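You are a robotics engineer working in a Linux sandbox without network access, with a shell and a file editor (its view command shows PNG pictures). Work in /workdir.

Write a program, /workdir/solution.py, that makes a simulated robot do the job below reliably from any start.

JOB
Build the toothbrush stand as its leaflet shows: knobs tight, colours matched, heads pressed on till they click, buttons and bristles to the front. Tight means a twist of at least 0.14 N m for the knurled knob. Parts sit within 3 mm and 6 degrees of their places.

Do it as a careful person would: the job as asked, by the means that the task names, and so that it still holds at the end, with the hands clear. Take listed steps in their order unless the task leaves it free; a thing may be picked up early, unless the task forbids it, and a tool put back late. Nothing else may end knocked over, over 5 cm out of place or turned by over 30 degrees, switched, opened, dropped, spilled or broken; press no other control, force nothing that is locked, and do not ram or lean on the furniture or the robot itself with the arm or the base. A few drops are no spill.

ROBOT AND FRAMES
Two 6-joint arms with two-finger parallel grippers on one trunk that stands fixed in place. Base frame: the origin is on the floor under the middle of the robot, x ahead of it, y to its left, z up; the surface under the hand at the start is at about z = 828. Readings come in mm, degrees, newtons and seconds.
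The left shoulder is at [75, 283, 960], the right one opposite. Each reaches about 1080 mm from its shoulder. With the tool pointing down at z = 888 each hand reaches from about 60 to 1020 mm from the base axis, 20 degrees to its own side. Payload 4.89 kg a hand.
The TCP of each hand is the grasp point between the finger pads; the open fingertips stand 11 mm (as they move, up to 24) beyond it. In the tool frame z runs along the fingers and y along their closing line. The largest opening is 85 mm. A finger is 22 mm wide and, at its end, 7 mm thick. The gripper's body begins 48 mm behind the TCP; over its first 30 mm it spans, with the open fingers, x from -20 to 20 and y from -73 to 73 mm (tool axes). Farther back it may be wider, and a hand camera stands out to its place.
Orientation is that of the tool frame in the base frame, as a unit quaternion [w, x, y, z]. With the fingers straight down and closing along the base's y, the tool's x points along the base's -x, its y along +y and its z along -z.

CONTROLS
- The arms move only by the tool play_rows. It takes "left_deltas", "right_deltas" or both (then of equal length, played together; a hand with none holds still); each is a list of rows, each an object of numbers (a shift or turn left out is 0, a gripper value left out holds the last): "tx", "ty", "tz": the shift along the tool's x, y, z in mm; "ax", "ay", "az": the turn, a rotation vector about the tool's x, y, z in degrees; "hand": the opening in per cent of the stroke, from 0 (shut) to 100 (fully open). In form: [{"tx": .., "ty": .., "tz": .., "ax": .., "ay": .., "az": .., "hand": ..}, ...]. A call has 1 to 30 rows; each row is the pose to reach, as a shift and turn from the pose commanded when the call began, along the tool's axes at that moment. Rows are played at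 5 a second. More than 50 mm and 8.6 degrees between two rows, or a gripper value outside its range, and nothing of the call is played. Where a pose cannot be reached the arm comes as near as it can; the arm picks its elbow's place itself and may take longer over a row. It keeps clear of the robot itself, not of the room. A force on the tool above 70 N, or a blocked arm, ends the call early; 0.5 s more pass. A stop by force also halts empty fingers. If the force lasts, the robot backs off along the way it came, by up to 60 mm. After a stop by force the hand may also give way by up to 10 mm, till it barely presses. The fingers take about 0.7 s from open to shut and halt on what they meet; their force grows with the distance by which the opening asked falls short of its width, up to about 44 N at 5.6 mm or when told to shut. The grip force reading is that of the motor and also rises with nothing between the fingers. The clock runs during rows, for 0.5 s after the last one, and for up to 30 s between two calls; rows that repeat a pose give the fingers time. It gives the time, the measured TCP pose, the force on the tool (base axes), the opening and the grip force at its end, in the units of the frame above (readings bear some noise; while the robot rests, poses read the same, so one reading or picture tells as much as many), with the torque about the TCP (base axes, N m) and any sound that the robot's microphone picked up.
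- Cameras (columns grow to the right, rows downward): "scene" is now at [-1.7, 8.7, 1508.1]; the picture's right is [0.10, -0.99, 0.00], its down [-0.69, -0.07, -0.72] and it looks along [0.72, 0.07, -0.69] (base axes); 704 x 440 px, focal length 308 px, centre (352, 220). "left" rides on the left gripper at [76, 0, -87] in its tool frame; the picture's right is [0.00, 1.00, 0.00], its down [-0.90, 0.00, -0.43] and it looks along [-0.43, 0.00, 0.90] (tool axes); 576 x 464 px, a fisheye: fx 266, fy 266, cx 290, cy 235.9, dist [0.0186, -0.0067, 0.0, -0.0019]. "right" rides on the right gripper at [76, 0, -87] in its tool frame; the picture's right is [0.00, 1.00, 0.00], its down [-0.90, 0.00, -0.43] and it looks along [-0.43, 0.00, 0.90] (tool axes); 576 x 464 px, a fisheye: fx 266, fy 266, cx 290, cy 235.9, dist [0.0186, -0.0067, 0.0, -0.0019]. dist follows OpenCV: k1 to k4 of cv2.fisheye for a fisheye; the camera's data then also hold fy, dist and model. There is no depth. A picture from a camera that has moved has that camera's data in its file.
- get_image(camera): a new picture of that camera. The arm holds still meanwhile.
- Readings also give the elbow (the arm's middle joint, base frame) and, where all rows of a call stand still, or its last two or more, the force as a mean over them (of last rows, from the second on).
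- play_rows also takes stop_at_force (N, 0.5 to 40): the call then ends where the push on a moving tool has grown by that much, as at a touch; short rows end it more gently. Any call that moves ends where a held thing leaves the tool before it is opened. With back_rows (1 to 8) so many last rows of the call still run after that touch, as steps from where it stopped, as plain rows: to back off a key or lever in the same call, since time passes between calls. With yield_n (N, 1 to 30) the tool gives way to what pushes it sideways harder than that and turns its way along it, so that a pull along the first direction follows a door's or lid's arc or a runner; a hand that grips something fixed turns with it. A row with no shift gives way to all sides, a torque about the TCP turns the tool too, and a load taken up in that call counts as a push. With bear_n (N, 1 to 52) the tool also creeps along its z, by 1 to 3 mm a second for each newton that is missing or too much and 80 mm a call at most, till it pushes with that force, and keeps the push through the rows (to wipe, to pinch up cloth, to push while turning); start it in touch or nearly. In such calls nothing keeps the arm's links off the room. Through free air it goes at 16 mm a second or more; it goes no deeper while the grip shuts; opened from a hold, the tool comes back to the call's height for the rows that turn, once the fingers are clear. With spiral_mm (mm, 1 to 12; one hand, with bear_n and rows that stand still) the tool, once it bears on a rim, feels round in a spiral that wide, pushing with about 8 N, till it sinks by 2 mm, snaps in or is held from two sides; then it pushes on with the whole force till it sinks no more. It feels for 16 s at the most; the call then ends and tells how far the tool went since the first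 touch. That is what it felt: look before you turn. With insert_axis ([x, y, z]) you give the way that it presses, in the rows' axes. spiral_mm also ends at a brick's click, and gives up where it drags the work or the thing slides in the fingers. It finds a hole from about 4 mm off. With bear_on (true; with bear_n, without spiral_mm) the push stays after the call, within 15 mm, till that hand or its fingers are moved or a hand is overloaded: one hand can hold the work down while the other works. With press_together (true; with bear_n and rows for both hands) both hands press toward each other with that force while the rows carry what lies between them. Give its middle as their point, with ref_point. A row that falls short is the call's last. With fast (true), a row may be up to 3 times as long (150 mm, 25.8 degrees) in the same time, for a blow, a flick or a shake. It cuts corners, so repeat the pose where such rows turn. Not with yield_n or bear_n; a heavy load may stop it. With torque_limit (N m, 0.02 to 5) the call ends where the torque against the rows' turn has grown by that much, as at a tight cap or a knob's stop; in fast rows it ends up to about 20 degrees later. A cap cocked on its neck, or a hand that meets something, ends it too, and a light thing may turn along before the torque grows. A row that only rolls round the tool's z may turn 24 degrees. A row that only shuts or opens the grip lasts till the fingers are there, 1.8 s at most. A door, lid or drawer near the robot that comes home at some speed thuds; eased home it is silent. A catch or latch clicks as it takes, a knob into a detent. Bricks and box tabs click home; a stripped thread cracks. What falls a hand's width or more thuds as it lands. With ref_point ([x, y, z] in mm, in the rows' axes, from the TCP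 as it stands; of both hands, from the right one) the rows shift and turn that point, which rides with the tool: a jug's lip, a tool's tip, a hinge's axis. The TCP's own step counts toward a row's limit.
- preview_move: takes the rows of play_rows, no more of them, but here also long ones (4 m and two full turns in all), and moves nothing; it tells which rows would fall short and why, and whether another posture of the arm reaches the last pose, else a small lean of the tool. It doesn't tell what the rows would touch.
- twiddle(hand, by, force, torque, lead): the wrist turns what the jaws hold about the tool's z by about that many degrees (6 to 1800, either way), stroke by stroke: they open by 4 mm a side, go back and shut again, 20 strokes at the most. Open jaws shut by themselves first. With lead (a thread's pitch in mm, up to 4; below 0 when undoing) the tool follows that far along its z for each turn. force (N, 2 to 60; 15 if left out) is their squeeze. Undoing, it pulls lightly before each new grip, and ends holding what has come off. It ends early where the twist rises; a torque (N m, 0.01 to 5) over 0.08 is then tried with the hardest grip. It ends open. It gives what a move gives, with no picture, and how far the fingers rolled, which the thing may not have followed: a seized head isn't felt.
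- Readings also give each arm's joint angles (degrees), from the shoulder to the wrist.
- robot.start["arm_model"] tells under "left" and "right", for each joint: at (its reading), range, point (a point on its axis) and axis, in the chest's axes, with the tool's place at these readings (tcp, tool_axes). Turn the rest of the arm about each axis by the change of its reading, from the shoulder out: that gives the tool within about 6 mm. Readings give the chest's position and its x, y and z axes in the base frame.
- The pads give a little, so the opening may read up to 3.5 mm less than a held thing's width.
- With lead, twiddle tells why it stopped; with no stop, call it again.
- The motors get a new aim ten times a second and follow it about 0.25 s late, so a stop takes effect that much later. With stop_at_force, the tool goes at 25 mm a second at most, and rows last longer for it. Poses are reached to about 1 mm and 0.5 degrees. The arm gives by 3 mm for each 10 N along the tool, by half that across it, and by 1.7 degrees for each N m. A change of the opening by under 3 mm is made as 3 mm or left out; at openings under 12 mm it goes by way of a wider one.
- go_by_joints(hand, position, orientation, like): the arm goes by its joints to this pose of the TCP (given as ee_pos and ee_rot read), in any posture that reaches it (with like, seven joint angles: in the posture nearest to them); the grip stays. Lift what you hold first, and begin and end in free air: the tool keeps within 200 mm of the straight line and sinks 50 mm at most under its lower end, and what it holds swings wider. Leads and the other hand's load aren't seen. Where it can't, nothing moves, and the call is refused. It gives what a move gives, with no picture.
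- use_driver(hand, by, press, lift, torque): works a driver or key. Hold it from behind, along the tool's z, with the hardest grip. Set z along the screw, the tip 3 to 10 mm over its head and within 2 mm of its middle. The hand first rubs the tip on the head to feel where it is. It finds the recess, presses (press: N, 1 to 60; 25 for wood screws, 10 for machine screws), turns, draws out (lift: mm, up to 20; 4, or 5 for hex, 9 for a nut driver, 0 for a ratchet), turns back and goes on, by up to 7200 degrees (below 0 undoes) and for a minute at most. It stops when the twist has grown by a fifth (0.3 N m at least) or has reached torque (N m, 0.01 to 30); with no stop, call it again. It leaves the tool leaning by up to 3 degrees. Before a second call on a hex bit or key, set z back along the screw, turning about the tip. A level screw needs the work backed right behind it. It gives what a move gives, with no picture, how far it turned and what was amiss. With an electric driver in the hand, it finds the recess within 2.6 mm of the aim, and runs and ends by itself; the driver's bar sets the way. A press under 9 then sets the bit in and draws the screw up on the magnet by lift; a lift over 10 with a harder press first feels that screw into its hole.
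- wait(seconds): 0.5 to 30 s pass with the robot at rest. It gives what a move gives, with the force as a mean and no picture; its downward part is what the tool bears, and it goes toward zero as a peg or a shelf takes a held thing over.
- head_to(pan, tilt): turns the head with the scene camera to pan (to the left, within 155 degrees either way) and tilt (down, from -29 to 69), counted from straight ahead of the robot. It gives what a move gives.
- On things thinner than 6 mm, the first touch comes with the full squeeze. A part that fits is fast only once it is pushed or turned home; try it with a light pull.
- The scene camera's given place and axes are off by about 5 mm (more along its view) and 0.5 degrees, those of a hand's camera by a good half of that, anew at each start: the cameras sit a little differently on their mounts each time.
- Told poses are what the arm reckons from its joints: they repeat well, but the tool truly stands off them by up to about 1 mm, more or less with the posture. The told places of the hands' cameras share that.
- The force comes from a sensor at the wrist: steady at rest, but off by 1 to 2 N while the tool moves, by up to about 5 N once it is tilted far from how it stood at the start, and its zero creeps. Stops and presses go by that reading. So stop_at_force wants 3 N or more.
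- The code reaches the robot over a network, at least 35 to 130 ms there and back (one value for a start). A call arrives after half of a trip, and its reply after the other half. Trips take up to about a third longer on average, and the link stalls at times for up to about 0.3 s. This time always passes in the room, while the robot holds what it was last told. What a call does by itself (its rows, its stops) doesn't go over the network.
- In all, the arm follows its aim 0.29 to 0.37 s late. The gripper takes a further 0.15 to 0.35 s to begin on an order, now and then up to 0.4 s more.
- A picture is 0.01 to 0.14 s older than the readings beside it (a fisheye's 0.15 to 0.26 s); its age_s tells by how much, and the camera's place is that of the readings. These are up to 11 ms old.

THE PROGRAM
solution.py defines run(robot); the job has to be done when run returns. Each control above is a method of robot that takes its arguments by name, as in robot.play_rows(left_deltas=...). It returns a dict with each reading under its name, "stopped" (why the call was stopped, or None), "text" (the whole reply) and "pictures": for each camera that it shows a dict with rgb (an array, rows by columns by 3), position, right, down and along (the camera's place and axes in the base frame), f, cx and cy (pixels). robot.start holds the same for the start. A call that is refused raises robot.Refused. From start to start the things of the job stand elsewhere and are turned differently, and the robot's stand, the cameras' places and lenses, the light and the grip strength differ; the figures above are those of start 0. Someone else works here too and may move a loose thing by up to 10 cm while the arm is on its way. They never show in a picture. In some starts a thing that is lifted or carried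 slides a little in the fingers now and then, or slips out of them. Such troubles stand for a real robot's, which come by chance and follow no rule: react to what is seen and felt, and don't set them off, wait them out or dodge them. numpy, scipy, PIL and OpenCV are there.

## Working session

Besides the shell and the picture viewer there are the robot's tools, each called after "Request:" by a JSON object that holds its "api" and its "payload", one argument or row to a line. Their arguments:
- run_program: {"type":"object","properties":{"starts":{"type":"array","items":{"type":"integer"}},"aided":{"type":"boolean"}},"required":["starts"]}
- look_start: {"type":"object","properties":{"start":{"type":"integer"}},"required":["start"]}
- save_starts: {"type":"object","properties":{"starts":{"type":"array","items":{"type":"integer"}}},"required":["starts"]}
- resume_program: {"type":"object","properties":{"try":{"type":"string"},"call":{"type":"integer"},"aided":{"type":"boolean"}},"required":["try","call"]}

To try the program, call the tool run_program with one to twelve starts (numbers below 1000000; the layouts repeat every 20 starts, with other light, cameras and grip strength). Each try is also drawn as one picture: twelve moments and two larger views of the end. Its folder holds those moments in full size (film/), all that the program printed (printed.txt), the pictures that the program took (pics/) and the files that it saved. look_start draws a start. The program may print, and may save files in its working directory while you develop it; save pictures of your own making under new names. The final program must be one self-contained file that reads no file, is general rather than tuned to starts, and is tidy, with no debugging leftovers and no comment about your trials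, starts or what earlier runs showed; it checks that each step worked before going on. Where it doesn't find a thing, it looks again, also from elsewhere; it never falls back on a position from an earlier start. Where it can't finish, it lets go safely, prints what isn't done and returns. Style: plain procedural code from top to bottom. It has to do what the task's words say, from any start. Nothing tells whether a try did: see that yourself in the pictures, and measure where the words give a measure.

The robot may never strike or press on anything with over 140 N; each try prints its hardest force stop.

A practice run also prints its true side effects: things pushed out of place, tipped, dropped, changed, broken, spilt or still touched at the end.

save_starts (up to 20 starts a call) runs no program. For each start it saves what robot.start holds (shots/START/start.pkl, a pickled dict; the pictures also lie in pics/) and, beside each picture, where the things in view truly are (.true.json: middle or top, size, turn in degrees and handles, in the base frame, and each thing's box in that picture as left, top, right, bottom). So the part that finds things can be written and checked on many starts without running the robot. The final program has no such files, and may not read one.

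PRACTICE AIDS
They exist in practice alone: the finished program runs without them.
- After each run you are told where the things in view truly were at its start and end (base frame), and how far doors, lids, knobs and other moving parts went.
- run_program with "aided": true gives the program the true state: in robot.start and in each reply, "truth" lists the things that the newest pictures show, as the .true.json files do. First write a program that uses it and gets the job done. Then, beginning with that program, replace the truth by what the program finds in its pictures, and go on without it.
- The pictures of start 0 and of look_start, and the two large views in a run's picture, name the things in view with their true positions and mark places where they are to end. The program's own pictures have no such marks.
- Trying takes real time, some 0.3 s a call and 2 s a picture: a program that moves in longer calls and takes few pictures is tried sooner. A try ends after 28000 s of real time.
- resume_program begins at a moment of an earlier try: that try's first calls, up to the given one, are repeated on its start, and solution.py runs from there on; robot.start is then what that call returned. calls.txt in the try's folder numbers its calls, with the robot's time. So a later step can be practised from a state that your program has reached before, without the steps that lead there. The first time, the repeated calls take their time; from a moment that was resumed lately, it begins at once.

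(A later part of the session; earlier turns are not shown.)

```bash
cd /workdir && cat src/i_handle.py src/j_main.py
```

```text
# ---------------------------------------------------------------- taking and placing

NUDGES = [np.zeros(3)] * 2 + [radius * heading(angle + first) for radius, first in ((1.6, 0), (3.0, 30))
                              for angle in (180, 0, 60, -120, -60, 120)]
GRIP_PLAY = {  # how far a part may well sit off in the fingers: ahead, aside, up, and turned about those
    "spacer": (0.7, 0.7, 3, 0, 0, 0), "knob": (0.7, 0.7, 3, 0, 0, 0), "plate": (4, 3, 2, 0.5, 4, 2),
    "handle": (1.5, 1.5, 3, 0.5, 1.5, 0), "head": (1, 1.5, 2, 0.5, 0.5, 0), "beaker": (3, 1.5, 2, 0.5, 2, 0),
}
SEAT_PLAY = {  # the same on the stand
    "spacer": (0.7, 0.7, 1.2, 0, 0, 0), "knob": (0.5, 0.5, 4, 0, 0, 0), "plate": (4, 4, 4, 2, 2, 2),
    "handle": (0.4, 0.4, 4, 1, 1, 0), "head": (1.5, 1.5, 3, 0.3, 0.3, 0), "beaker": (3, 3, 3, 6, 6, 0),
}
SLIDES = {"spacer": 20, "handle": 60, "beaker": 25}  # how far these may slide down and still be held
SLIDE_PLAY = (0.1, 0.5, 3, 0.2, 0.3, 0)
SEATED_WITHIN = {"spacer": 12.0, "plate": 5.0, "handle": 5.0, "knob": 2.8, "head": 3.0, "beaker": 2.5}


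def holds(hand):
    """Whether the fingers, told to shut, have something between them."""
    return opening_of(hand) > 2.5


def in_hand(part):
    """Notes and returns where the held part's foot now is."""
    place, axes = measured(part["held"])
    part["at"], part["axes"] = place + axes @ part["grip"][0], axes @ part["grip"][1]
    return part["at"]


def look_again(hand, part):
    """Looks at a part from just above, and at the beaker if it is near; returns how far they have moved."""
    views, before = [look(hand)], part["at"]
    if not find_upright(views, part, before, 25, (before[2] - floor_under(before),)):
        raise Trouble("the %s is not where it was" % name_of(part))
    moved = np.linalg.norm(part["at"] - before)
    if moved > 6 and part["kind"] == "head":
        part["fallen"] = True
        raise Trouble("the %s has been moved, and may have been turned" % name_of(part))
    for beaker in parts_of("beaker", placed=False, lost=False):
        before = beaker["at"]
        if beaker is not part and np.linalg.norm(before - part["at"]) < 220 and find_upright(views, beaker, before, 105):
            moved = max(moved, np.linalg.norm(beaker["at"] - before))
    return moved


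def take(hand, part, pose, fresh):
    """Grips the part, after one more look unless it was just seen. Returns False if things have moved."""
    use(hand)
    height, before = clear_height(part, pose), part["at"]
    above = raised(pose, height)
    if not fresh and part["kind"] == "head" and pose[4] > 5:  # from straight above it would hide itself
        above = within_reach(hand, make_pose(above, pose[3]), 3)
    travel(hand, above, wide(part))
    if not fresh and look_again(hand, part) > 6:
        return False
    pose = pose + np.r_[part["at"] - before, 0, 0]
    part.setdefault("tried", []).append(pose)
    if abs(above[4] - pose[4]) > 1:
        glide(hand, [raised(pose, height)])
    glide(hand, [raised(pose, height - 14), pose], step=14, stop_at_force=10)
    if not -3.6 < set_opening(hand, 0) - GRASP[part["kind"]][2] < 4:
        part.setdefault("missed", []).append(middle_of(part))
        raise Trouble("the fingers missed the %s" % name_of(part))
    offset, axes = grip_at(part, *measured(hand))
    squared = Rotation.align_vectors([axes[:, 2] * (1, 0, 1)], [axes[:, 2]])[0].as_matrix()
    part.update(held=hand, grip=(offset * (1, 0, 1), squared @ axes))  # the pads centre and square it
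    return True


def lift(hand, height):
    glide(hand, [within_reach(hand, raised(pose_of(hand), height), 0)], step=15 if len(carried(hand)) else 25)


def sideways_lean(hand):
    return np.degrees(np.arcsin(measured(hand)[1][2, 1]))


def rock(hand, part, by, rise):
    """Leans the hand sideways about the foot of the part in its fingers, and raises it."""
    move = np.array([UP * rise, heading(pose_of(hand)[3]) * by]) @ measured(hand)[1]
    count, pivot = int(abs(by) / 8) + 1, part["grip"][0] + 9 * part["grip"][1][:, 2]
    if play(hand, [make_row(*move * k / count) for k in range(1, count + 1)], ref_point=pivot.tolist())["stopped"]:
        raise Trouble("the %s hand was stopped while rocking the %s" % (hand, name_of(part)))


def rock_out(hand, part):
    """Pulls at a wedged part and rocks it from side to side, with a new grip for each stroke, till it is free."""
    for way in (1, -1) * 10:
        rise = 7.0
        rock(hand, part, 0, rise)
        for _ in range(14):
            loose, far_enough = np.linalg.norm(force_on(hand)) < 7, way * sideways_lean(hand) > 24
            if loose and rise > 24:
                return
            if far_enough and not loose:
                break
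            more = np.clip(0.4 * (force_on(hand)[2] + 20), -3, 8)
            rock(hand, part, 0 if far_enough else 7 * way, more)
            rise += more
        rock(hand, part, -9 * way, -8)
        set_opening(hand, 30)
        rock(hand, part, 0, 8 - rise)
        set_opening(hand, 0)
    raise Trouble("the %s is stuck" % name_of(part))


def work_loose(part):
    """Gets a gripped part off the tray's rim, while the other hand holds the tray down."""
    hand, helper, foot = part["held"], other(part["held"]), part["at"]
    part["fallen"] = True
    state["busy"] = [post(foot, 35, 80), post(foot + UP * 80, 100, 400)]
    try:
        pose = pressing_pose(helper, foot)
        travel(helper, raised(pose, 40), 0)
        glide(helper, [raised(pose, 8), raised(pose, -10)])
        for _ in range(5):
            shift(helper, -UP * np.clip(0.3 * (48 - force_on(helper)[2]), -8, 8))
        rock_out(hand, part)
    except Trouble:
        part["held"] = False
        set_opening(hand, 45)
        raise
    finally:
        rock(hand, part, -sideways_lean(hand), 25)
        lift(helper, 70)
        park(helper)
        state["busy"] = []


def measure_grip(view, part):
    """Measures how the part sits in the fingers, if the view shows it; a long part may have slid down in them."""
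    hand, kind = part["held"], part["kind"]
    at, axes, frame = in_hand(part), part["axes"], yaw_axes(pose_of(hand)[3])
    if kind in SLIDES:
        slid = [fit_outline([view], outline_of(part), at - slide * axes[:, 2], axes, SLIDE_PLAY, (4, 2), frame)
                for slide in range(0, SLIDES[kind], 5)]
        best = max(slid, key=lambda fit: fit[3])
        if best[3] > slid[0][3] + 4:
            at = at + axes[:, 2] * (best[0][2] - at[2])
    at, axes, share, _ = fit_outline([view], outline_of(part), at, axes, GRIP_PLAY[kind], (5, 2.5, 1.5), frame)
    if share > 0.25:
        part.update(at=at, axes=axes)
        part["grip"] = grip_at(part, *measured(hand))


def poise(part, foot, yaw, yaws):
    """Brings the held part upright, its foot to the point, turned to whichever yaw allowed is nearest."""
    hand, plate = part["held"], part["kind"] == "plate"
    if yaws is not None:
        yaw = min(tool_yaws(part["grip"], yaws), key=lambda option: abs(option - yaw), default=yaw)
    glide(hand, [pose_for(part["grip"], foot, yaw)], step=20)
    for _ in range(3):
        miss, twist = foot - in_hand(part), plate * (yaw - pose_of(hand)[3])
        if np.hypot(miss[0], miss[1]) + 1.85 * abs(twist) < (0.85 if plate else 0.65):
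            break
        if plate:
            glide(hand, [pose_of(hand) + np.r_[miss, twist, 0]])
        else:
            shift(hand, miss)


def feel_down(part, level, force):
    """Lowers the held part till it touches; returns how far above the level its foot then is."""
    hand = part["held"]
    shift(hand, UP * (level - in_hand(part)[2]), stop_at_force=force)
    if not holds(hand):
        raise Trouble("the %s slipped out" % name_of(part))
    return in_hand(part)[2] - level


def hover(part, yaw):
    """Carries the held part to just above its place, finding the stand anew if need be; returns a view from there."""
    hand, kind = part["held"], part["kind"]
    for again in (False, True):
        if again:
            locate_stand(hand)
        foot, entry, _, _ = seat_target(part)
        pose = pose_for(part["grip"], foot + UP * (entry + 12), yaw)
        if kind == "plate":  # held beside the discs, so as not to hide them
            pose[:3] -= 70 * heading(yaw + 90) * np.sign(heading(yaw + 90)[0])
        travel(hand, pose)
        view = look(hand)
        if follow_stand([view]) or kind == "beaker":  # the beaker hides most of the stand
            break
    return view


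def aim(view, part):
    """Measures the held part in the view; returns where its foot is to go."""
    measure_grip(view, part)
    foot = seat_target(part)[0]
    if part["kind"] == "head":
        handle = parts_of("handle", colour=part["colour"])[0]
        at, axes, share, _ = fit_outline([view], outline_of(handle), seat_target(handle)[0], np.eye(3),
                                         (1.5, 1.5, 0, 0.7, 0.7, 0), (5, 2.5, 1.5))
        if share > 0.3:
            foot = at + axes[:, 2] * SEAT["head"][0]
    return foot


def insert(part, yaw):
    """Carries the held part to the stand and lowers it into its place, feeling for the way in."""
    hand, kind = part["held"], part["kind"]
    foot = aim(hover(part, yaw), part)
    _, entry, yaws, _ = seat_target(part)
    if kind == "plate":
        glide(hand, [pose_for(part["grip"], foot + UP * (entry + 12), yaw)])
    for attempt, nudge in enumerate(NUDGES):
        if attempt == 1 and kind != "plate":
            view = look(hand)
            follow_stand([view])
            foot = aim(view, part)
        poise(part, foot + UP * (entry + 3) + yaw_axes(yaw) @ nudge, yaw, yaws)
        if kind == "plate" and not plate_starts(part, foot[2] + entry):
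            short = entry
        else:
            short = feel_down(part, foot[2] - 3, 4) - 3
        if 2 < short < entry - 10:  # well in, but rubbing: give way sideways and push harder
            shift(hand, 0.3 * force_on(hand) * (1, 1, 0))
            short = feel_down(part, foot[2] - 3, 9) - 3
        if short < SEATED_WITHIN[kind]:
            return
        lift(hand, entry + 4 - short)
    raise Trouble("the %s does not go into its place" % name_of(part))


def plate_starts(part, level):
    """Lowers the plate a little way onto the rods; returns whether both have entered."""
    hand, lean = part["held"], part["grip"][1][:, 2]
    short = feel_down(part, level - 6, 3)
    measure_grip(look(hand), part)
    return short < 2.5 and np.degrees(np.linalg.norm(part["grip"][1][:, 2] - lean)) < 1.2


def let_go(part):
    """Opens the fingers and lifts them clear of the part."""
    hand = part["held"]
    in_hand(part)
    part["held"] = False
    set_opening(hand, wide(part))
    lift(hand, clear_height(part, pose_of(hand)))


def set_down(part, target, yaw):
    """Stands or lays the held part on the counter."""
    foot, _, _, lean = target
    travel(part["held"], pose_for(part["grip"], foot + UP * 22, yaw, lean))
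    feel_down(part, foot[2] - 14, 4)
    let_go(part)
    part["at"][2] = foot[2]
    part["lost"] = bool(part.get("fallen"))
    if not lean:
        part["axes"] = yaw_axes(yaw_of(part))


def inspect(views, part):
    """Notes whether the views show the part on its seat (placed); it is done if it is also fast there."""
    kind = part["kind"]
    seat, square = seat_target(part)[0] - UP * TRAVEL.get(kind, 0) * part.get("fast", 0), yaw_axes(state["base"]["yaw"])
    reaches = (12, 6, 3, 1.5) if kind == "beaker" else (6, 3, 1.5)
    at, axes, share, _ = fit_outline(views, outline_of(dict(part, axes=square)), seat, square, SEAT_PLAY[kind], reaches)
    there = np.linalg.norm((at - seat)[:2]) < 4 and abs(at[2] - seat[2]) < 5 + TRAVEL.get(kind, 0)
    least = 0.47 if kind in ("spacer", "knob") and not part.get("placed") else 0.3  # a bare rod looks a little like them
    part["placed"] = bool(share > least and there and axes[2, 2] > 0.998)
    part["done"] = part["placed"] and part.get("fast", kind in ("spacer", "plate", "beaker"))
    if part["placed"]:
        part.update(at=np.r_[at[:2], seat[2]], axes=axes)


def press_head(part):
    """Presses the head, which rests on its shaft, down till it clicks."""
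    if not part.get("held"):
        hand, pose, _, _ = plan_for(part, seat_target(part))
        take(hand, part, pose, True)
    hand, state["clicked"] = part["held"], False
    for push in (TRAVEL["head"] + 8, 7, 6, 5, 5, 4, 4):
        shift(hand, -UP * push, step=6)
        if state["clicked"] or force_on(hand)[2] > 50:
            break
    shift(hand, UP * 0.5 * max(force_on(hand)[2], 0), step=8)
    part["fast"] = state["clicked"]


def side_view(part, turn):
    """A view of a seated handle from as near as a hand can get to the side that lies so far round from the front."""
    point, way = on_base(part["along"], 85), state["base"]["yaw"] - 90 + turn
    blocks, balls = obstacles(), gripper_shape(STROKE)
    sides = sorted(itertools.product(range(-60, 61, 15), SIDE),
                   key=lambda side: abs(side[0]) + 35 * (side[1] != state["working"]))
    for (aside, hand), (rise, tilt) in itertools.product(sides, ((45, -25), (58, -15), (45, 0), (60, 15))):
        ahead = arm_azimuth(hand, point)
        camera = point + 200 * (np.cos(np.radians(rise)) * heading(way + aside) + np.sin(np.radians(rise)) * UP)
        pose = make_pose(camera, ahead + wrap(way + aside + 180 - ahead), tilt)
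        pose[:3] -= tool_axes(pose) @ CAMERA
        if min(np.subtract(clearance(hand, pose, balls, blocks), (8, 14))) > 0:
            use(hand)
            travel(hand, pose, STROKE)
            break
    return look(state["working"])


def turn_handle(part):
    """Lifts a seated handle a little, turns it to the front, or else halfway, and sets it down again."""
    foot, entry, (front,), _ = seat_target(part)
    for goal in (front, front + wrap(yaw_of(part) - front) / 2):
        plan = choose_grip(part, [(foot, entry, (goal,), 0)])
        if plan:
            hand, pose, _, yaw = plan
            take(hand, part, pose, True)
            lift(hand, 30)
            poise(part, foot + 30 * UP, yaw, (goal,))
            feel_down(part, foot[2] - 3, 4)
            let_go(part)
            return
    raise Trouble("there is no way to turn the %s" % name_of(part))


def face_front(part):
    """Checks that a handle is on its seat, and turns it till its button faces the front."""
    for _ in range(4):
        view = side_view(part, 0)
        inspect([view], part)
        if not part["placed"]:
            return
        yaw = label_yaw([view], part)
        for turn in (72, 144, -144, -72):
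            if yaw is None:
                yaw = label_yaw([side_view(part, turn)], part)
        if yaw is None:
            raise Trouble("the button of the %s is not to be seen" % name_of(part))
        if abs(wrap(yaw - state["base"]["yaw"])) < 3.3:
            part["done"] = part["fast"] = True
            return
        part["axes"] = yaw_axes(yaw)
        turn_handle(part)


def roll(hand, by, **options):
    count = int(np.ceil(abs(by) / 24))
    return play(hand, [make_row((0, 0, 0), (0, 0, by * k / count)) for k in range(1, count + 1)], **options)


def room_to_turn(knob):
    """The hand that can best turn the knob, the middle of the yaws open to it, and their span."""
    blocks, point = obstacles([knob]), on_base(knob["along"], SEAT["knob"][0] + 28)
    balls, sweeps = gripper_shape(32), {}
    for hand in state["mount"]:
        yaws = [yaw for yaw in range(-230, 231, 5)
                if min(np.subtract(clearance(hand, make_pose(point, yaw), balls, blocks), (3, 4))) > 0]
        sweeps[hand] = max(np.split(yaws, np.flatnonzero(np.diff(yaws) > 5) + 1), key=len)
    hand = max(sweeps, key=lambda hand: len(sweeps[hand]) + 20 * (hand == state["working"] and len(sweeps[hand]) > 30))
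    if len(sweeps[hand]) < 16:
        raise Trouble("there is no room to turn the knob")
    return hand, (sweeps[hand][0] + sweeps[hand][-1]) / 2, min(312.0, np.ptp(sweeps[hand]) - 10)


def tighten(knob):
    """Spins the knob down its rod with long, light strokes, then twists it tight."""
    hand, middle, sweep = room_to_turn(knob)
    if knob.get("held") == hand and abs(pose_of(hand)[4]) < 3 and abs(knob["grip"][0][0]) < 3:
        knob["held"] = False
        set_opening(hand, 32)
    else:
        if knob.get("held"):
            let_go(knob)
        use(hand)
        yaw = np.clip(0, middle - sweep / 2, middle + sweep / 2)
        travel(hand, within_reach(hand, make_pose(on_base(knob["along"], SEAT["knob"][0] + 63), yaw), 0), 32)
        follow_stand([look(hand)])
        pose = make_pose(on_base(knob["along"], SEAT["knob"][0] + 28), yaw)
        glide(hand, [raised(pose, 22), pose], step=12, stop_at_force=10)
    point, turned, stopped = on_base(knob["along"], SEAT["knob"][0] + 28), 0.0, None
    while turned + sweep < 5.3 * 360 and not stopped:
        roll(hand, pose_of(hand)[3] - middle - sweep / 2)
        glide(hand, [make_pose(point - UP * turned / 360, middle + sweep / 2)])
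        if set_opening(hand, 20) < 20.4:
            knob["placed"] = False
            raise Trouble("the knob is not on its rod")
        stopped = roll(hand, sweep, torque_limit=0.1)["stopped"]
        turned += middle + sweep / 2 - pose_of(hand)[3]
        set_opening(hand, 32)
    roll(hand, pose_of(hand)[3] - middle)
    glide(hand, [make_pose(point - UP * turned / 360, middle)])
    for _ in range(3):
        knob["done"] = "torque asked" in call("twiddle", hand=hand, by=900, lead=1.0, torque=0.2)["text"]
        if knob["done"]:
            break
    knob["at"] = on_base(knob["along"], SEAT["knob"][0] - TRAVEL["knob"])
    lift(hand, 45)
    if not knob["done"]:
        raise Trouble("the knob does not get tight")


def plan_for(part, seat):
    """How to take the part: straight to its seat if possible, else to a place from where that will be."""
    standing = upright(part) or part["kind"] == "plate"
    choices = [standing_targets(part)]
    if not standing:
        choices.append(lying_targets(part))
    elif rim_through(part) is None:
        choices.insert(0, [seat])
    for cramped, targets in itertools.product((False, True), choices):
        part["cramped"] = cramped
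        plan = choose_grip(part, targets)
        if plan:
            return plan
    part.setdefault("missed", []).append(middle_of(part))
    raise Trouble("there is no way to take the %s" % name_of(part))


def advance(part, fresh):
    """Takes the part a step on: to a better place for a new grip, or to its seat, where it is made fast."""
    kind, seat = part["kind"], seat_target(part)
    if not part.get("placed"):
        hand, pose, target, yaw = plan_for(part, seat)
        if not take(hand, part, pose, fresh):
            return
        if rim_through(part) is not None:
            work_loose(part)
        lift(hand, 35)
        if target is not seat:
            set_down(part, target, yaw)
            return
        insert(part, yaw)
        in_hand(part)
        part["placed"] = True
    if kind == "knob":
        tighten(part)
        return
    if kind == "head":
        press_head(part)
    if part.get("held"):
        let_go(part)
    if kind == "handle":
        face_front(part)
    elif kind == "beaker":
        inspect([look(state["working"])] + locate_stand(state["working"]), part)
    else:
        inspect([look(state["working"])], part)
    if not part["done"]:
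        raise Trouble("the %s is not seen to be home" % name_of(part))


def recover(part):
    """Frees the hand after a mishap, and finds out where the stand is and whether the part is on it."""
    hand, kind = state["working"], part["kind"]
    call("wait", seconds=1.0)
    seat, entry, _, _ = seat_target(part)
    if part.get("held"):
        in_hand(part)
    near_seat = "at" in part and np.linalg.norm((part["at"] - seat)[:2]) < 60
    if part.get("held") and holds(hand) and not part.get("placed"):
        lift(hand, max(25, near_seat * (seat[2] + entry + 12 - part["at"][2])))
        targets = standing_targets(part) + lying_targets(part)
        _, target, yaw = best_placing(hand, part, part["grip"], targets, obstacles(), pose_of(hand)[3])
        if target is not None:
            part["fallen"] = part.get("fallen") or bool(target[3])
            set_down(part, target, yaw)
            locate_stand(hand)
            return
        feel_down(part, state["table"], 4)
    if kind == "spacer" and near_seat and np.linalg.norm((part["at"] - seat)[:2]) < 4:
        part["placed"] = part.get("placed") or part["at"][2] < seat[2] + entry - 5
    part.update(fallen=bool(part.get("fallen") or part.get("held") or near_seat), held=False, lost=True)
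    set_opening(hand, max(wide(part), opening_of(hand)))
    lift(hand, 60)
    if near_seat:
        views = locate_stand(hand)
        if not (kind == "knob" and part.get("placed")):  # the fingers tell better whether a knob is still on
            inspect(views + look_around(hand, seat + UP * SIZE[kind][1] / 2, SEAT_LOOKS), part)
        part["lost"] = not part["placed"]


def install(part, along):
    """Brings a part to its place on the stand and makes it fast; tries again after a mishap."""
    part["along"], mishap, deadline = along, False, state["reply"]["time"] + 700
    for _ in range(12):
        if state["reply"]["time"] > deadline:
            break
        try:
            if mishap:
                recover(part)
            mishap, fresh = False, part["lost"]
            if part.get("done") or (part["lost"] and not search(part)):
                return
            advance(part, fresh)
        except Exception as trouble:
            print("Mishap:", trouble)
            mishap = True
    if mishap:
        recover(part)


# ---------------------------------------------------------------- the job

def begin(robot):
    state.clear()
    start, hands = robot.start, ("left", "right")
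    parts = [{"kind": kind} for kind in ("spacer", "spacer", "plate", "knob", "knob")]
    parts += [{"kind": kind, "colour": colour} for kind in ("handle", "head") for colour in COLOURS]
    state.update(robot=robot, reply=start, parts=parts + [{"kind": "beaker"}], shapes={}, trays={}, holders=[], busy=[],
                 table=828.0, working=None, mount={hand: np.zeros(6) for hand in hands},
                 shoulder={hand: np.add(start["chest position"], start["arm_model"][hand]["point"][0]) for hand in hands})


def awkwardness(part):
    """Orders like parts: the one that is easier to get at is taken first."""
    if part["lost"]:
        return np.inf
    blocks, balls = obstacles([part]), gripper_shape(wide(part))
    room = max((clearance("left", pose, balls, blocks)[1] for pose, _ in grasps(part) if abs(pose[4]) < 5), default=0)
    return 100 * (rim_through(part) is not None) - min(room, 8) - 0.001 * part["at"][0]


def build():
    """The leaflet's steps. What rests on a part that is missing is left out."""
    survey()
    rods = sorted(RODS, key=lambda along: -on_base(along)[1])
    for kind, places in (("spacer", rods), ("plate", [0.0]), ("knob", rods)):
        for along, part in zip(places, sorted(parts_of(kind), key=awkwardness)):
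            install(part, along)
            if not part.get("placed"):
                return
    discs = sorted(zip(DISCS, state["base"]["colours"]), key=lambda disc: -on_base(disc[0])[1])
    for along, colour in discs:
        install(parts_of("handle", colour=colour)[0], along)
    for along, colour in discs:
        if parts_of("handle", colour=colour, placed=True):
            install(parts_of("head", colour=colour)[0], along)
    install(parts_of("beaker")[0], RING)


def withdraw():
    """Puts down what is still held and takes the hand out of the way."""
    for part in state["parts"]:
        if part.get("held"):
            shift(part["held"], UP * (state["table"] - in_hand(part)[2]), stop_at_force=4)
            let_go(part)
    park(state["working"])


def run(robot):
    begin(robot)
    for stage in (build, withdraw):
        try:
            stage()
        except Exception as trouble:  # whatever went wrong, the hands are to be left empty and clear
            print("Stopped:", trouble)
    missing = [name_of(part) for part in state["parts"] if not part.get("done")]
    print("Not done: " + ", ".join(missing) if missing else "The stand is built.")
```

```bash
cd /workdir && cat src/c_move.py src/h_plan.py; cat src/dev.txt; cat t_n.py
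```

```text
# ---------------------------------------------------------------- moving

def call(name, **arguments):
    try:
        state["reply"] = getattr(state["robot"], name)(**arguments)
    except state["robot"].Refused as refusal:
        raise Trouble("the robot refused: %s" % refusal)
    if re.search("heard:.*(snap|click)", state["reply"]["text"]):
        state["clicked"] = True
    return state["reply"]


def measured(hand):
    """The TCP's place and the tool's axes, as last read."""
    reply = state["reply"]
    w, x, y, z = reply[hand + "_ee_rot"]
    return np.array(reply[hand + "_ee_pos"], float), Rotation.from_quat([x, y, z, w]).as_matrix()


def pose_of(hand):
    place, axes = measured(hand)
    joints = state["reply"][hand + "_joint angles"]
    rough = (joints[6] - joints[0]) * SIDE[hand]
    yaw = rough + wrap(np.degrees(np.arctan2(-axes[0, 1], axes[1, 1])) - rough)
    return make_pose(place, yaw, np.degrees(np.arctan2(-axes[:, 2] @ heading(yaw), -axes[2, 2])))


def opening_of(hand):
    return float(np.clip(state["reply"][hand + "_opening"], 0, STROKE))


def force_on(hand):
    return np.array(state["reply"][hand + "_contact_force"], float)


def make_row(shift, turn=(0, 0, 0)):
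    return dict(zip(("tx", "ty", "tz", "ax", "ay", "az"), map(float, np.r_[shift, turn])))


def play(hand, rows, **options):
    return call("play_rows", **{hand + "_deltas": rows}, **options)


def play_poses(hand, poses, opening=None, **options):
    """Plays the poses as rows; returns why the arm was stopped, or None."""
    for first in range(0, len(poses), 30):
        place, axes = measured(hand)
        rows = [make_row(axes.T @ (pose[:3] - place),
                         Rotation.from_matrix(axes.T @ tool_axes(pose)).as_rotvec(degrees=True))
                for pose in poses[first:first + 30]]
        if opening is not None:
            rows[0]["hand"] = 100 * opening / STROKE
        if play(hand, rows, **options)["stopped"]:
            return state["reply"]["stopped"]
    return None


def spaced(waypoints, step, turn=8.0):
    """Poses along the waypoints, at most a step or a turn apart."""
    waypoints = np.array(waypoints)
    legs = np.diff(waypoints, axis=0)
    lengths = np.maximum(np.linalg.norm(legs[:, :3], axis=1) / step, np.linalg.norm(legs[:, 3:], axis=1) / turn)
    poses = []
    for start, leg, length in zip(waypoints, legs, lengths):
        count = int(np.ceil(length))
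        poses += [start + leg * k / count for k in range(1, count + 1)]
    return poses or [waypoints[-1]]


def glide(hand, waypoints, opening=None, step=35.0, **options):
    """Moves through the waypoints and comes to rest."""
    start = pose_of(hand)
    poses = [start] + spaced([start] + list(waypoints), step)
    if len(poses) > 3:
        poses[1:-1] = [0.7 * poses[0] + 0.3 * poses[1]] + poses[1:-1] + [0.3 * poses[-2] + 0.7 * poses[-1]]
    stopped = play_poses(hand, poses[1:] + poses[-1:], opening, **options)
    if stopped:
        raise Trouble("the %s hand was stopped: %s" % (hand, stopped))


def shift(hand, by, step=5.0, **options):
    """Shifts the tool in a straight line; returns why it was stopped, or None."""
    by = measured(hand)[1].T @ np.asarray(by, float)
    count = int(np.clip(np.ceil(np.linalg.norm(by) / step), 1, 29))
    rows = [make_row(by * k / count) for k in range(1, count + 1)]
    return play(hand, rows + rows[-1:], **options)["stopped"]


def set_opening(hand, opening):
    """Opens or shuts the fingers; returns the opening reached."""
    play(hand, [{"hand": 100 * opening / STROKE}] * 2)
    return opening_of(hand)


def carried(hand):
    """Balls that cover what the hand holds."""
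    return np.concatenate([np.zeros((0, 4))] + [load_shape(part) for part in state["parts"] if part.get("held") == hand])


def within_reach(hand, pose, spare=15.0):
    """The pose, drawn in towards the shoulder as far as the arm's reach asks."""
    pose = pose.copy()
    inward = state["shoulder"][hand][:2] - pose[:2]
    for _ in range(30):
        if arm_shape(hand, pose)[0] >= spare:
            break
        pose[:2] += 10 * inward / np.linalg.norm(inward)
    return pose


def low_ways(hand, start, goal, balls, blocks):
    """Ways on which a load stays low and over flat ground, so that a fall does little harm; the best comes first."""
    blocks = np.r_[blocks, [block((state["edge"] + BARE_DEPTH + 100, 0, state["table"]), (100, 900, 60))]]
    tracks, ways = [[goal]], []
    for lane in (start[0], goal[0], *(state["edge"] + np.arange(50, 236, 30))):
        tracks.append([np.r_[lane, start[1:]], np.r_[lane, goal[1:]], goal])
    for track in tracks:
        poses = np.array([start] + spaced([start] + track, CARRY_STEP))
        poses[:, 2] = lowest = min(start[2], goal[2])
        poses[[0, -1], 2] = start[2], goal[2]
        for pose in poses[1:-1]:
            while pose[2] < lowest + 220:
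                lacking = 22 - clearance(hand, pose, balls, blocks)[1]
                if lacking <= 0:
                    break
                pose[2] += max(6, lacking)
        heights = np.minimum(np.maximum.accumulate(poses[:, 2]), np.maximum.accumulate(poses[::-1, 2])[::-1])
        poses[:, 2] = maximum_filter1d(heights, 3)
        uneven = room_at(poses[:, :3] * (1, 1, 0) + UP * state["table"], blocks) < 18
        risk = poses[:, 2] - lowest + 30 + 2 * np.maximum(state["edge"] + 80 - poses[:, 0], 0) + 100 * uneven
        ways.append((risk.sum(), list(poses) + [goal]))
    return [way for _, way in sorted(ways, key=lambda way: way[0])]


def travel(hand, goal, opening=None):
    """Goes to the goal by a way that keeps arm, gripper and load clear of everything known."""
    start, blocks = pose_of(hand), obstacles()
    load = carried(hand)
    balls = np.r_[gripper_shape(opening_of(hand)), load]
    if opening is not None and abs(opening - opening_of(hand)) > 3:
        balls = np.r_[balls, gripper_shape(opening)]
    ends = [clearance(hand, pose, balls, blocks) for pose in (start, goal)]
    if ends[1][0] < -12:
        raise Trouble("the %s hand cannot reach there" % hand)
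    least_spare = min(0.0, ends[0][0], ends[1][0]) - 1
    ways, detours = low_ways(hand, start, goal, balls, blocks) if len(load) else [[goal]], []
    margin, step = (16.0, CARRY_STEP) if len(load) else (25.0, 45.0)
    for height in max(start[2], goal[2]) + np.array([0, 25, 50, 80, 120, 160, 220]):
        above = [within_reach(hand, raised(pose, height - pose[2]), 3) for pose in (start, goal)]
        middle = (above[0] + above[1]) / 2
        middle[:2] += 0.2 * (state["shoulder"][hand][:2] * (1, 0) - middle[:2])
        ways.append(above + [goal])
        (detours if len(load) else ways).append([above[0], middle, above[1], goal])  # it may leave the counter
        detours.append([above[0], *(np.array(above) * (1, 1, 1, 1, 0)), above[1], goal])  # it turns untilted
    best = (-np.inf, None)
    for way in ways + detours:
        worst = np.inf
        for pose in spaced([start] + way, 16, 8):
            spare, gap = clearance(hand, pose, balls, blocks)
            wanted = min([margin] + [end[1] + 0.15 * np.linalg.norm(pose[:3] - at[:3])
                                     for end, at in zip(ends, (start, goal))])
            worst = min(worst, gap - wanted, -100 if spare < least_spare else np.inf)
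            if worst <= best[0]:
                break
        if worst > best[0]:
            best = (worst, way)
        if best[0] > -1:
            break
    if best[0] < -18:
        raise Trouble("no clear way for the %s hand" % hand)
    glide(hand, best[1], opening, step)


# ---------------------------------------------------------------- choosing a grip
# A grip is the foot and the axes of a part in the tool frame. A target is the point where the
# foot is to end, how far above it the way down begins, the yaws allowed (None: any) and the
# part's lean (0: it stands; 90 either way: it lies, and the yaws are the tool's).

def wide(part):
    """The opening with which the fingers pass the part."""
    usual = 14 if part["kind"] in ("handle", "head") else 18
    return GRASP[part["kind"]][2] + (9 if part.get("cramped") else usual)


def grasps(part):
    """The poses from which the part could be taken, each with how awkward it is."""
    kind, at, axes = part["kind"], part["at"], part["axes"]
    height, depth, width = GRASP[kind]
    radius, length = SIZE[kind]
    lying = abs(axes[2, 2]) < 0.7
    if kind == "plate":
        options = [((along, 0, height), abs(along) / 40, bearing(way * axes[:, 0]),
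                    tilt - np.degrees(np.arcsin(way * axes[2, 0])))
                   for along in (0, -45, 45, -70, 70) for way in (-1, 1) for tilt in (0, -10, 10)]
    elif upright(part):
        row = yaw_of(part) if kind == "head" else rim_through(part)  # the fingers have to close along this
        yaws = yaw_of(part) + np.arange(0, 360, 15) if row is None else (row - 90, row + 90)
        tilts = (0, -10, 10, -20, 20, -30, 30, -38) + (38, 46) * part.get("cramped", False)
        options = [((0, 0, height), 0, yaw, tilt) for tilt in tilts for yaw in yaws]
    elif lying:
        options = [((0, 0, height), number, bearing(way * axes[:, 2]), tilt) for way in (-1, 1)
                   for number, height in enumerate(FALLEN_GRASPS[kind]) for tilt in range(-35, 56, 10)]
    else:
        options = [((0, 0, length - height), 0, yaw, tilt) for yaw in range(0, 360, 30) for tilt in (-35, 55)]
    beyond = fingertip(width) - depth if kind == "plate" or upright(part) else 2.0
    floor = floor_under(middle_of(part))
    asides = (0, -5, 5) if part.get("cramped") else (0,)  # how far off the pads' middle the part may be
    for offset, cost, yaw, tilt in options:
        point = at + axes @ offset
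        corner = beyond * np.cos(np.radians(tilt)) + 11 * abs(np.sin(np.radians(tilt)))
        point[2] = corner + max(floor + 2.5, point[2] - (3 + 0.45 * radius if lying else corner))
        for yaw, aside in itertools.product(wrap(yaw) + np.array([-360, 0, 360]), asides):
            if abs(yaw) < 200:
                pose = make_pose(point + aside * heading(yaw), yaw, tilt)
                pose[:3] -= (fingertip(width) - beyond) * tool_axes(pose)[:, 2]
                yield pose, cost + (not lying) * abs(tilt) / 15 + (yaw / 100) ** 2 + abs(aside) / 5


def grip_at(part, place, axes):
    return axes.T @ (part["at"] - place), axes.T @ part["axes"]


def pose_for(grip, foot, yaw, lean=0.0):
    """The pose with that yaw in which the gripped part stands upright, or leans, with its foot at the point."""
    offset, axes = grip
    pose = make_pose(foot, yaw, wrap(np.degrees(np.arctan2(axes[0, 2], -axes[2, 2])) + lean))
    pose[:3] -= tool_axes(pose) @ offset
    return pose


def tool_yaws(grip, yaws):
    """The tool's yaws that give the gripped part one of the yaws allowed."""
    if yaws is None:
        return np.arange(-180.0, 181.0, 15.0)
    own = bearing(tool_axes(pose_for(grip, np.zeros(3), 0)) @ grip[1][:, 0])
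    options = np.add.outer(wrap(np.array(yaws) - own), (-360, 0, 360)).ravel()
    return options[np.abs(options) < 200]


def rating(hand, pose, rise, balls, blocks):
    """What it costs in reach, room and tilt to come down on a pose; infinite if it can't be done."""
    spare = min(arm_shape(hand, pose)[0], arm_shape(hand, raised(pose, rise))[0])
    if abs(pose[4]) > 70 or spare < 2 or clearance(hand, pose, balls, blocks)[1] < 1.5:
        return np.inf
    gap = min(clearance(hand, raised(pose, height), balls, blocks)[1] for height in (12, 40))
    return np.inf if gap < 3 else max(0, 25 - spare) / 15 + max(0, 14 - gap) / 3 + (pose[4] / 42) ** 2


def clear_height(part, pose):
    """How far above a grasp the fingertips are clear of the part's top."""
    radius, height = SIZE[part["kind"]]
    top = middle_of(part)[2] + max(height / 2 * abs(part["axes"][2, 2]), radius)
    return max(30.0, top + 42 - pose[2])


def best_placing(hand, part, grip, targets, blocks, start_yaw, limit=np.inf):
    """The cheapest way to bring a gripped part to one of the targets: cost, target, tool yaw."""
    best = (limit, None, None)
    for number, (foot, rise, yaws, lean) in enumerate(targets):
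        balls = gripper_shape(wide(part))
        if lean:
            balls = np.r_[balls, load_shape(dict(part, grip=grip))]
        options = [(0.15 * number + (yaw / 100) ** 2 + abs(yaw - start_yaw) / 200, yaw)
                   for yaw in (yaws if lean else tool_yaws(grip, yaws))]
        for cost, yaw in sorted(options):
            if cost < best[0]:
                cost += rating(hand, pose_for(grip, foot, yaw, lean), rise + 12, balls, blocks)
                best = min(best, (cost, targets[number], yaw), key=lambda option: option[0])
    return best


def times_tried(part, pose):
    """How often the part has been reached for in much this way."""
    return sum(np.linalg.norm(pose[:3] - tried[:3]) < 12 and abs(wrap(2 * (pose[3] - tried[3]))) < 50
               and abs(pose[4] - tried[4]) < 15 for tried in part.get("tried", ()))


def choose_grip(part, targets):
    """The best hand, grasp pose, target and yaw at the target; None if there is no way."""
    blocks = obstacles([part])
    options = [(cost + 0.8 * (hand != state["working"]) + 3 * times_tried(part, pose), hand, pose)
               for pose, cost in grasps(part) for hand in state["mount"]]
    best, plan, hopeless = np.inf, None, set()
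    for cost, hand, pose in sorted(options, key=lambda option: option[0]):
        if cost >= best:
            break
        if (hand, pose[4]) in hopeless:
            continue
        cost += rating(hand, pose, clear_height(part, pose), gripper_shape(wide(part)), blocks)
        if cost < best:
            grip = grip_at(part, pose[:3], tool_axes(pose))
            more, target, yaw = best_placing(hand, part, grip, targets, blocks, pose[3], best - cost)
            if target is not None:
                best, plan = cost + more, (hand, pose, target, yaw)
            elif plan is None and part["kind"] in ("spacer", "knob", "beaker") and upright(part):
                hopeless.add((hand, pose[4]))
    return plan


def pressing_pose(hand, point):
    """Where the hand's shut fingers can hold the tray down, as near the point as may be."""
    blocks = obstacles()
    spots = level_grid(point, 140, 140, 10.0).reshape(-1, 3)
    spots[:, 2] = floor_under(spots)
    spots = spots[(spots[:, 2] == state["table"] + TRAY_FLOOR) & (distances(spots + UP * 16, blocks).min(0) > 12)]
    for spot in sorted(spots, key=lambda spot: np.linalg.norm(spot - point)):
        outward = bearing(spot - state["shoulder"][hand])
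        for tilt, turn in itertools.product((0, -20, -35, -43, -50), (0, -15, 15)):
            pose = make_pose(spot + UP * (4 - 11 * np.sin(np.radians(tilt))), outward + turn, tilt)
            pose[:3] -= fingertip(0) * tool_axes(pose)[:, 2]
            if rating(hand, pose, 40, gripper_shape(0), blocks) < np.inf:
                return pose
    raise Trouble("there is no way to hold the tray down")


def seat_target(part):
    """The part's place on the stand."""
    kind, yaw = part["kind"], state["base"]["yaw"]
    height, entry = SEAT[kind]
    yaws = {"plate": (yaw, yaw + 180), "handle": (yaw,), "head": (yaw,)}.get(kind)
    return on_base(part["along"], height), entry, yaws, 0


def free_spots(part, reach):
    """Places on the counter or in the dark tray for a part that reaches so far to either side, each with its merit."""
    left, right = (state["trays"][hand]["at"] for hand in ("left", "right"))
    blocks = np.r_[obstacles([part]), [tray_block("right")]]
    spots = level_grid((left + right) / 2 - (40, 0, 0), 80, 400, 20.0).reshape(-1, 3)
    spots[:, 2] = floor_under(spots)
    spots = spots[spots[:, 2] < state["table"] + TRAY_FLOOR + 1]
    points = (spots[:, None] + np.linspace(-reach, reach, 7)).reshape(-1, 3)
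    room, inside = (gaps.reshape(-1, 7).min(1) - SIZE[part["kind"]][0]
                    for gaps in (room_at(points, blocks), points[:, 0] - state["edge"]))
    merit = np.minimum(room, 45) + np.minimum(inside, 45) - 0.08 * np.abs(spots[:, 1])
    return [(merit[number], spots[number]) for number in np.flatnonzero((room > 12) & (inside > 15))]


def standing_targets(part):
    """Free places where the part can be stood, to be taken up again in another way."""
    spots = []
    for _, spot in sorted(free_spots(part, np.zeros(3)), key=lambda option: -option[0]):
        if len(spots) < 8 and all(np.linalg.norm(spot - taken) > 35 for taken in spots):
            spots.append(spot)
    return [(spot, 15.0, None, 0) for spot in spots]


def lying_targets(part):
    """Free places where the part can be laid so that a hand can then take it from its top end and stand it up."""
    (radius, length), blocks, targets = SIZE[part["kind"]], obstacles([part]), []
    options = [(merit - 20 * heading(way)[0], spot, way) for way in range(90, 271, 30)
               for merit, spot in free_spots(part, heading(way) * (length / 2 - 0.5 * radius))]
    for _, spot, way in sorted(options, key=lambda option: -option[0])[:80]:
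        laid = dict(part, at=spot + UP * radius - heading(way) * length / 2, axes=lying_axes(way), cramped=False)
        steep = [pose for pose, cost in grasps(laid) if tool_axes(pose)[:, 2] @ heading(way) < -0.5]
        if len(targets) < 24 and any(rating(hand, pose, 40, gripper_shape(wide(laid)), blocks) < np.inf
                                     for pose in steep[:10] for hand in SIDE):
            targets += [(laid["at"] + UP * 4, 15.0, (wrap(way + 90 - lean),), lean) for lean in (-90, 90)]
    return targets


import pickle,inspect as _insp,time as _time
OUT=open('out.txt','w'); KEPT=[]; FITS=[]
def say(*a): _print(f"{state['reply']['time']:6.1f}",*a,file=OUT); OUT.flush()
def r1(x,n=1): return np.round(np.asarray(x,float),n).tolist()
def dump(): pickle.dump(dict(views=KEPT,truth=state['robot'].start.get('truth'),mount=state['mount'],trays=state['trays'],table=state['table']),open('data.pkl','wb'))
def look(camera):
    r=state["robot"].get_image(camera=camera); picture=r["pictures"][camera]; state['LT']=r.get('truth')
    v=make_view(picture) if camera == "scene" else hand_view(camera, picture)
    k={a:b for a,b in v.items() if a not in('rgb','free')}
    k.update(png=cv2.imencode('.png',picture['rgb'],[cv2.IMWRITE_PNG_COMPRESSION,1])[1],free=np.packbits(v['free']>0),truth=r.get('truth'),hand=camera,time=state['reply']['time'],
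             tag='/'.join(f.function for f in _insp.stack(0)[1:3]),part=state.get('DEVPART'),parts=pickle.loads(pickle.dumps(state['parts'])),base=dict(state.get('base',{})))
    KEPT.append(k); return v
def true_of(part):
    c=[t for t in (state.get('LT') or []) if part['kind'] in t['name'] and part.get('colour','') in t['name'] and 'tray' not in t['name']]
    if not c or 'at' not in part: return ''
    mid=part['at']+part['axes'][:,2]*SIZE[part['kind']][1]/2
    t=min(c,key=lambda t:np.linalg.norm(t['centre']-mid))
    return f"err {r1(mid-t['centre'])} yaw {wrap(yaw_of(part)-t['yaw']):.1f} lean {np.degrees(np.arccos(min(1,part['axes'][2,2]))):.1f}/{t['tilt']}"
def fits():
    s=' '.join(f'{a:.2f}({b})' for a,b in (FITS if len(FITS)<7 else FITS[:3]+FITS[-3:])); FITS.clear(); return s
def hook(name,after):
    f=globals()[name]
    def g(*a,**k):
        try: r=f(*a,**k)
        except Trouble as e: say('  !',name,e,fits()); raise
        after(r,*a,**k); return r
    globals()[name]=g
def status(h): return f"{r1(pose_of(h))} F={r1(force_on(h))} op={opening_of(h):.1f}"
def _call(r,name,**k):
    extra=[l for l in r['text'].split('\n') if l and not any(l.startswith(p) for p in('time','left_','right_','chest','head ','truth','left joints allow','right joints allow'))]
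    extra=[l for l in extra if 'changed by as much as was asked' not in l]
    if extra: say('    >',name,extra)
    if name=='twiddle': say('    twiddled',status(k['hand']),r[k['hand']+'_ft_torque'])
hook('call',_call)
LAST=[None]
hook('fit_outline',lambda r,*a,**k:(FITS.append((r[2],r[3])),LAST.__setitem__(0,r[0])))
hook('fit_mount',lambda r,h,v:(FITS.clear(),say('mount',h,r,r1(state['mount'][h],2),r1(state['base']['at']),round(state['base']['yaw'],2))))
hook('spot_tray',lambda r,*a:say('tray',r and (r1(r['at']),r['yaw'])))
hook('find_upright',lambda r,v,p,*a:say(' find',name_of(p),r,r1(p.get('at',0)),true_of(p),fits(),f'v{len(KEPT)-1}'))
hook('measure_grip',lambda r,v,p:say(' grip',r1(p['grip'][0]),true_of(p),fits(),f'v{len(KEPT)-1}'))
hook('follow_stand',lambda r,*a:say(' stand',r,r1(state['base']['at']),round(state['base']['yaw'],2),fits()))
hook('inspect',lambda r,v,p:say(' inspect',name_of(p),p['placed'],p['done'],r1(p['at']-seat_target(p)[0]),true_of(p),'z',round(LAST[0][2]-seat_target(p)[0][2],1),fits(),f'v{len(KEPT)-1}'))
hook('aim',lambda r,v,p:p['kind']=='head' and say(' aim',r1(r-seat_target(p)[0]),fits()))
hook('find_lying',lambda r,v,p,*a:say(' lying',name_of(p),r,r1(p.get('at',0)),r1(p['axes'][:,2],2) if r else '',true_of(p),fits(),f'v{len(KEPT)-1}'))
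hook('examine',lambda r,p:say(' examined',r,true_of(p),r1(p['axes'][:,2],2)))
hook('choose_grip',lambda r,p,t:say(' plan',r and (r[0],r1(r[1],0),round(r[3]),r1(r[2][0],0),r[2][3])))
hook('poise',lambda r,p,f,*a:say(' poise miss',r1(f-in_hand(p)),status(p['held'])))
hook('feel_down',lambda r,p,l,f:say(' down',f,'N left',round(r,1),status(p['held'])))
hook('take',lambda r,h,*a:say(' took',r,status(h)))
hook('roll',lambda r,h,by,**k:k and say('  roll',round(by),status(h),r[h+'_ft_torque'],r[h+'_gripper_force']))
hook('press_head',lambda r,p:say(' pressed',status(p['held'])))
hook('label_yaw',lambda r,v,p:(FITS.clear(),say(' label',None if r is None else round(wrap(r-state['base']['yaw']),1),true_of(dict(p,axes=yaw_axes(r or 0))),f'v{len(KEPT)-1}')))
hook('bristle_yaw',lambda r,v,p:say(' facing',r,true_of(dict(p,axes=yaw_axes(r or 0)))))
hook('travel',lambda r,*a,**k:None)
_print=print
def print(*a,**k):
    if not k: say('PRINT',*a)
    if isinstance(a[-1],Exception) and not isinstance(a[-1],Trouble): say('BUG',''.join(__import__('traceback').format_exception(a[-1])))
    _print(*a,**k)
_install=install
def install(part,along):
    state['DEVPART']=[p is part for p in state['parts']].index(True); say('INSTALL',name_of(part),along,f'cpu {_time.process_time():.0f}'); _install(part,along); dump()
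_recover=recover
def recover(part): say('RECOVER',status(state['working'])); _recover(part)
_run=run
def run(robot):
    try: _run(robot); say('END')
    finally: dump()
import core as C, numpy as np, pickle, cv2, sys, copy
from t_base import setup
from devlib import start
def load(d):
    D=pickle.load(open(f'runs/{d}/data.pkl','rb')); s=int(d.split('start')[1]); setup(start(s%20))
    C.state.update(mount=D['mount'],trays=D['trays'],table=D['table']); return D
def view(D,n,state=True):
    k=D['views'][n]; v={a:b for a,b in k.items() if a not in ('png','free','parts','base')}
    v['rgb']=cv2.imdecode(k['png'],1).astype(np.float32)/255
    v['free']=np.unpackbits(k['free'])[:v['rgb'][...,0].size].reshape(v['rgb'].shape[:2]).astype(np.float32)
    if state:
        C.state['parts']=copy.deepcopy(k['parts']); C.state['base']=copy.deepcopy(k['base'])
    return v
def cur(D,n): return C.state['parts'][D['views'][n]['part']]
def show(rgb,g=0.7): return (255*np.clip(rgb,0,1)**g).astype(np.uint8)[:,:,::-1].copy()
def tile(ims,cols,out='v/a.png'):
    ims=list(ims)
    while len(ims)%cols: ims.append(ims[0]*0)
    cv2.imwrite(out,np.vstack([np.hstack(ims[i:i+cols]) for i in range(0,len(ims),cols)]))
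def label(im,t): cv2.putText(im,str(t),(5,15),0,.5,(0,255,255),1); return im
def sheet(D,ns,cols=3,scale=1):
    tile([label(cv2.resize(show(view(D,n,False)['rgb']),None,fx=scale,fy=scale,interpolation=cv2.INTER_AREA),f"{n} {D['views'][n]['tag']}") for n in ns],cols)
def draw(v,outline,at,axes,reach=2,k=3,w=190,h=240):
    im=cv2.resize(show(v['rgb']),None,fx=k,fy=k,interpolation=cv2.INTER_CUBIC); P=[]
    for s in outline(v,at,axes):
        if not len(s[0]): continue
        n,o,f,sight=C.find_edges(v,s,reach)
        for p,q,ok in zip(C.project(v,s[0]),C.project(v,s[0]+n*o[:,None]),f):
            cv2.circle(im,tuple(((p+.5)*k).astype(int)),1,(0,0,255),-1); P.append((p+.5)*k)
            if ok: cv2.circle(im,tuple(((q+.5)*k).astype(int)),1,(0,255,255),-1)
    c=np.clip((np.min(P,0)+np.max(P,0))/2,(w,h),np.array(im.shape[1::-1])-(w,h)).astype(int); return im[c[1]-h:c[1]+h,c[0]-w:c[0]+w].copy()
def tr(v,part):
    c=[t for t in (v['truth'] or []) if part['kind'] in t['name'] and part.get('colour','') in t['name'] and 'tray' not in t['name']]
    if not c: return None
    mid=part['at']+part['axes'][:,2]*C.SIZE[part['kind']][1]/2
    return min(c,key=lambda t:np.linalg.norm(t['centre']-mid))
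def named(v,n): return [t for t in (v['truth'] or []) if n in t['name']]
if __name__=='__main__':
    D=load(sys.argv[1]); sheet(D,[int(a) for a in sys.argv[2:]])
```

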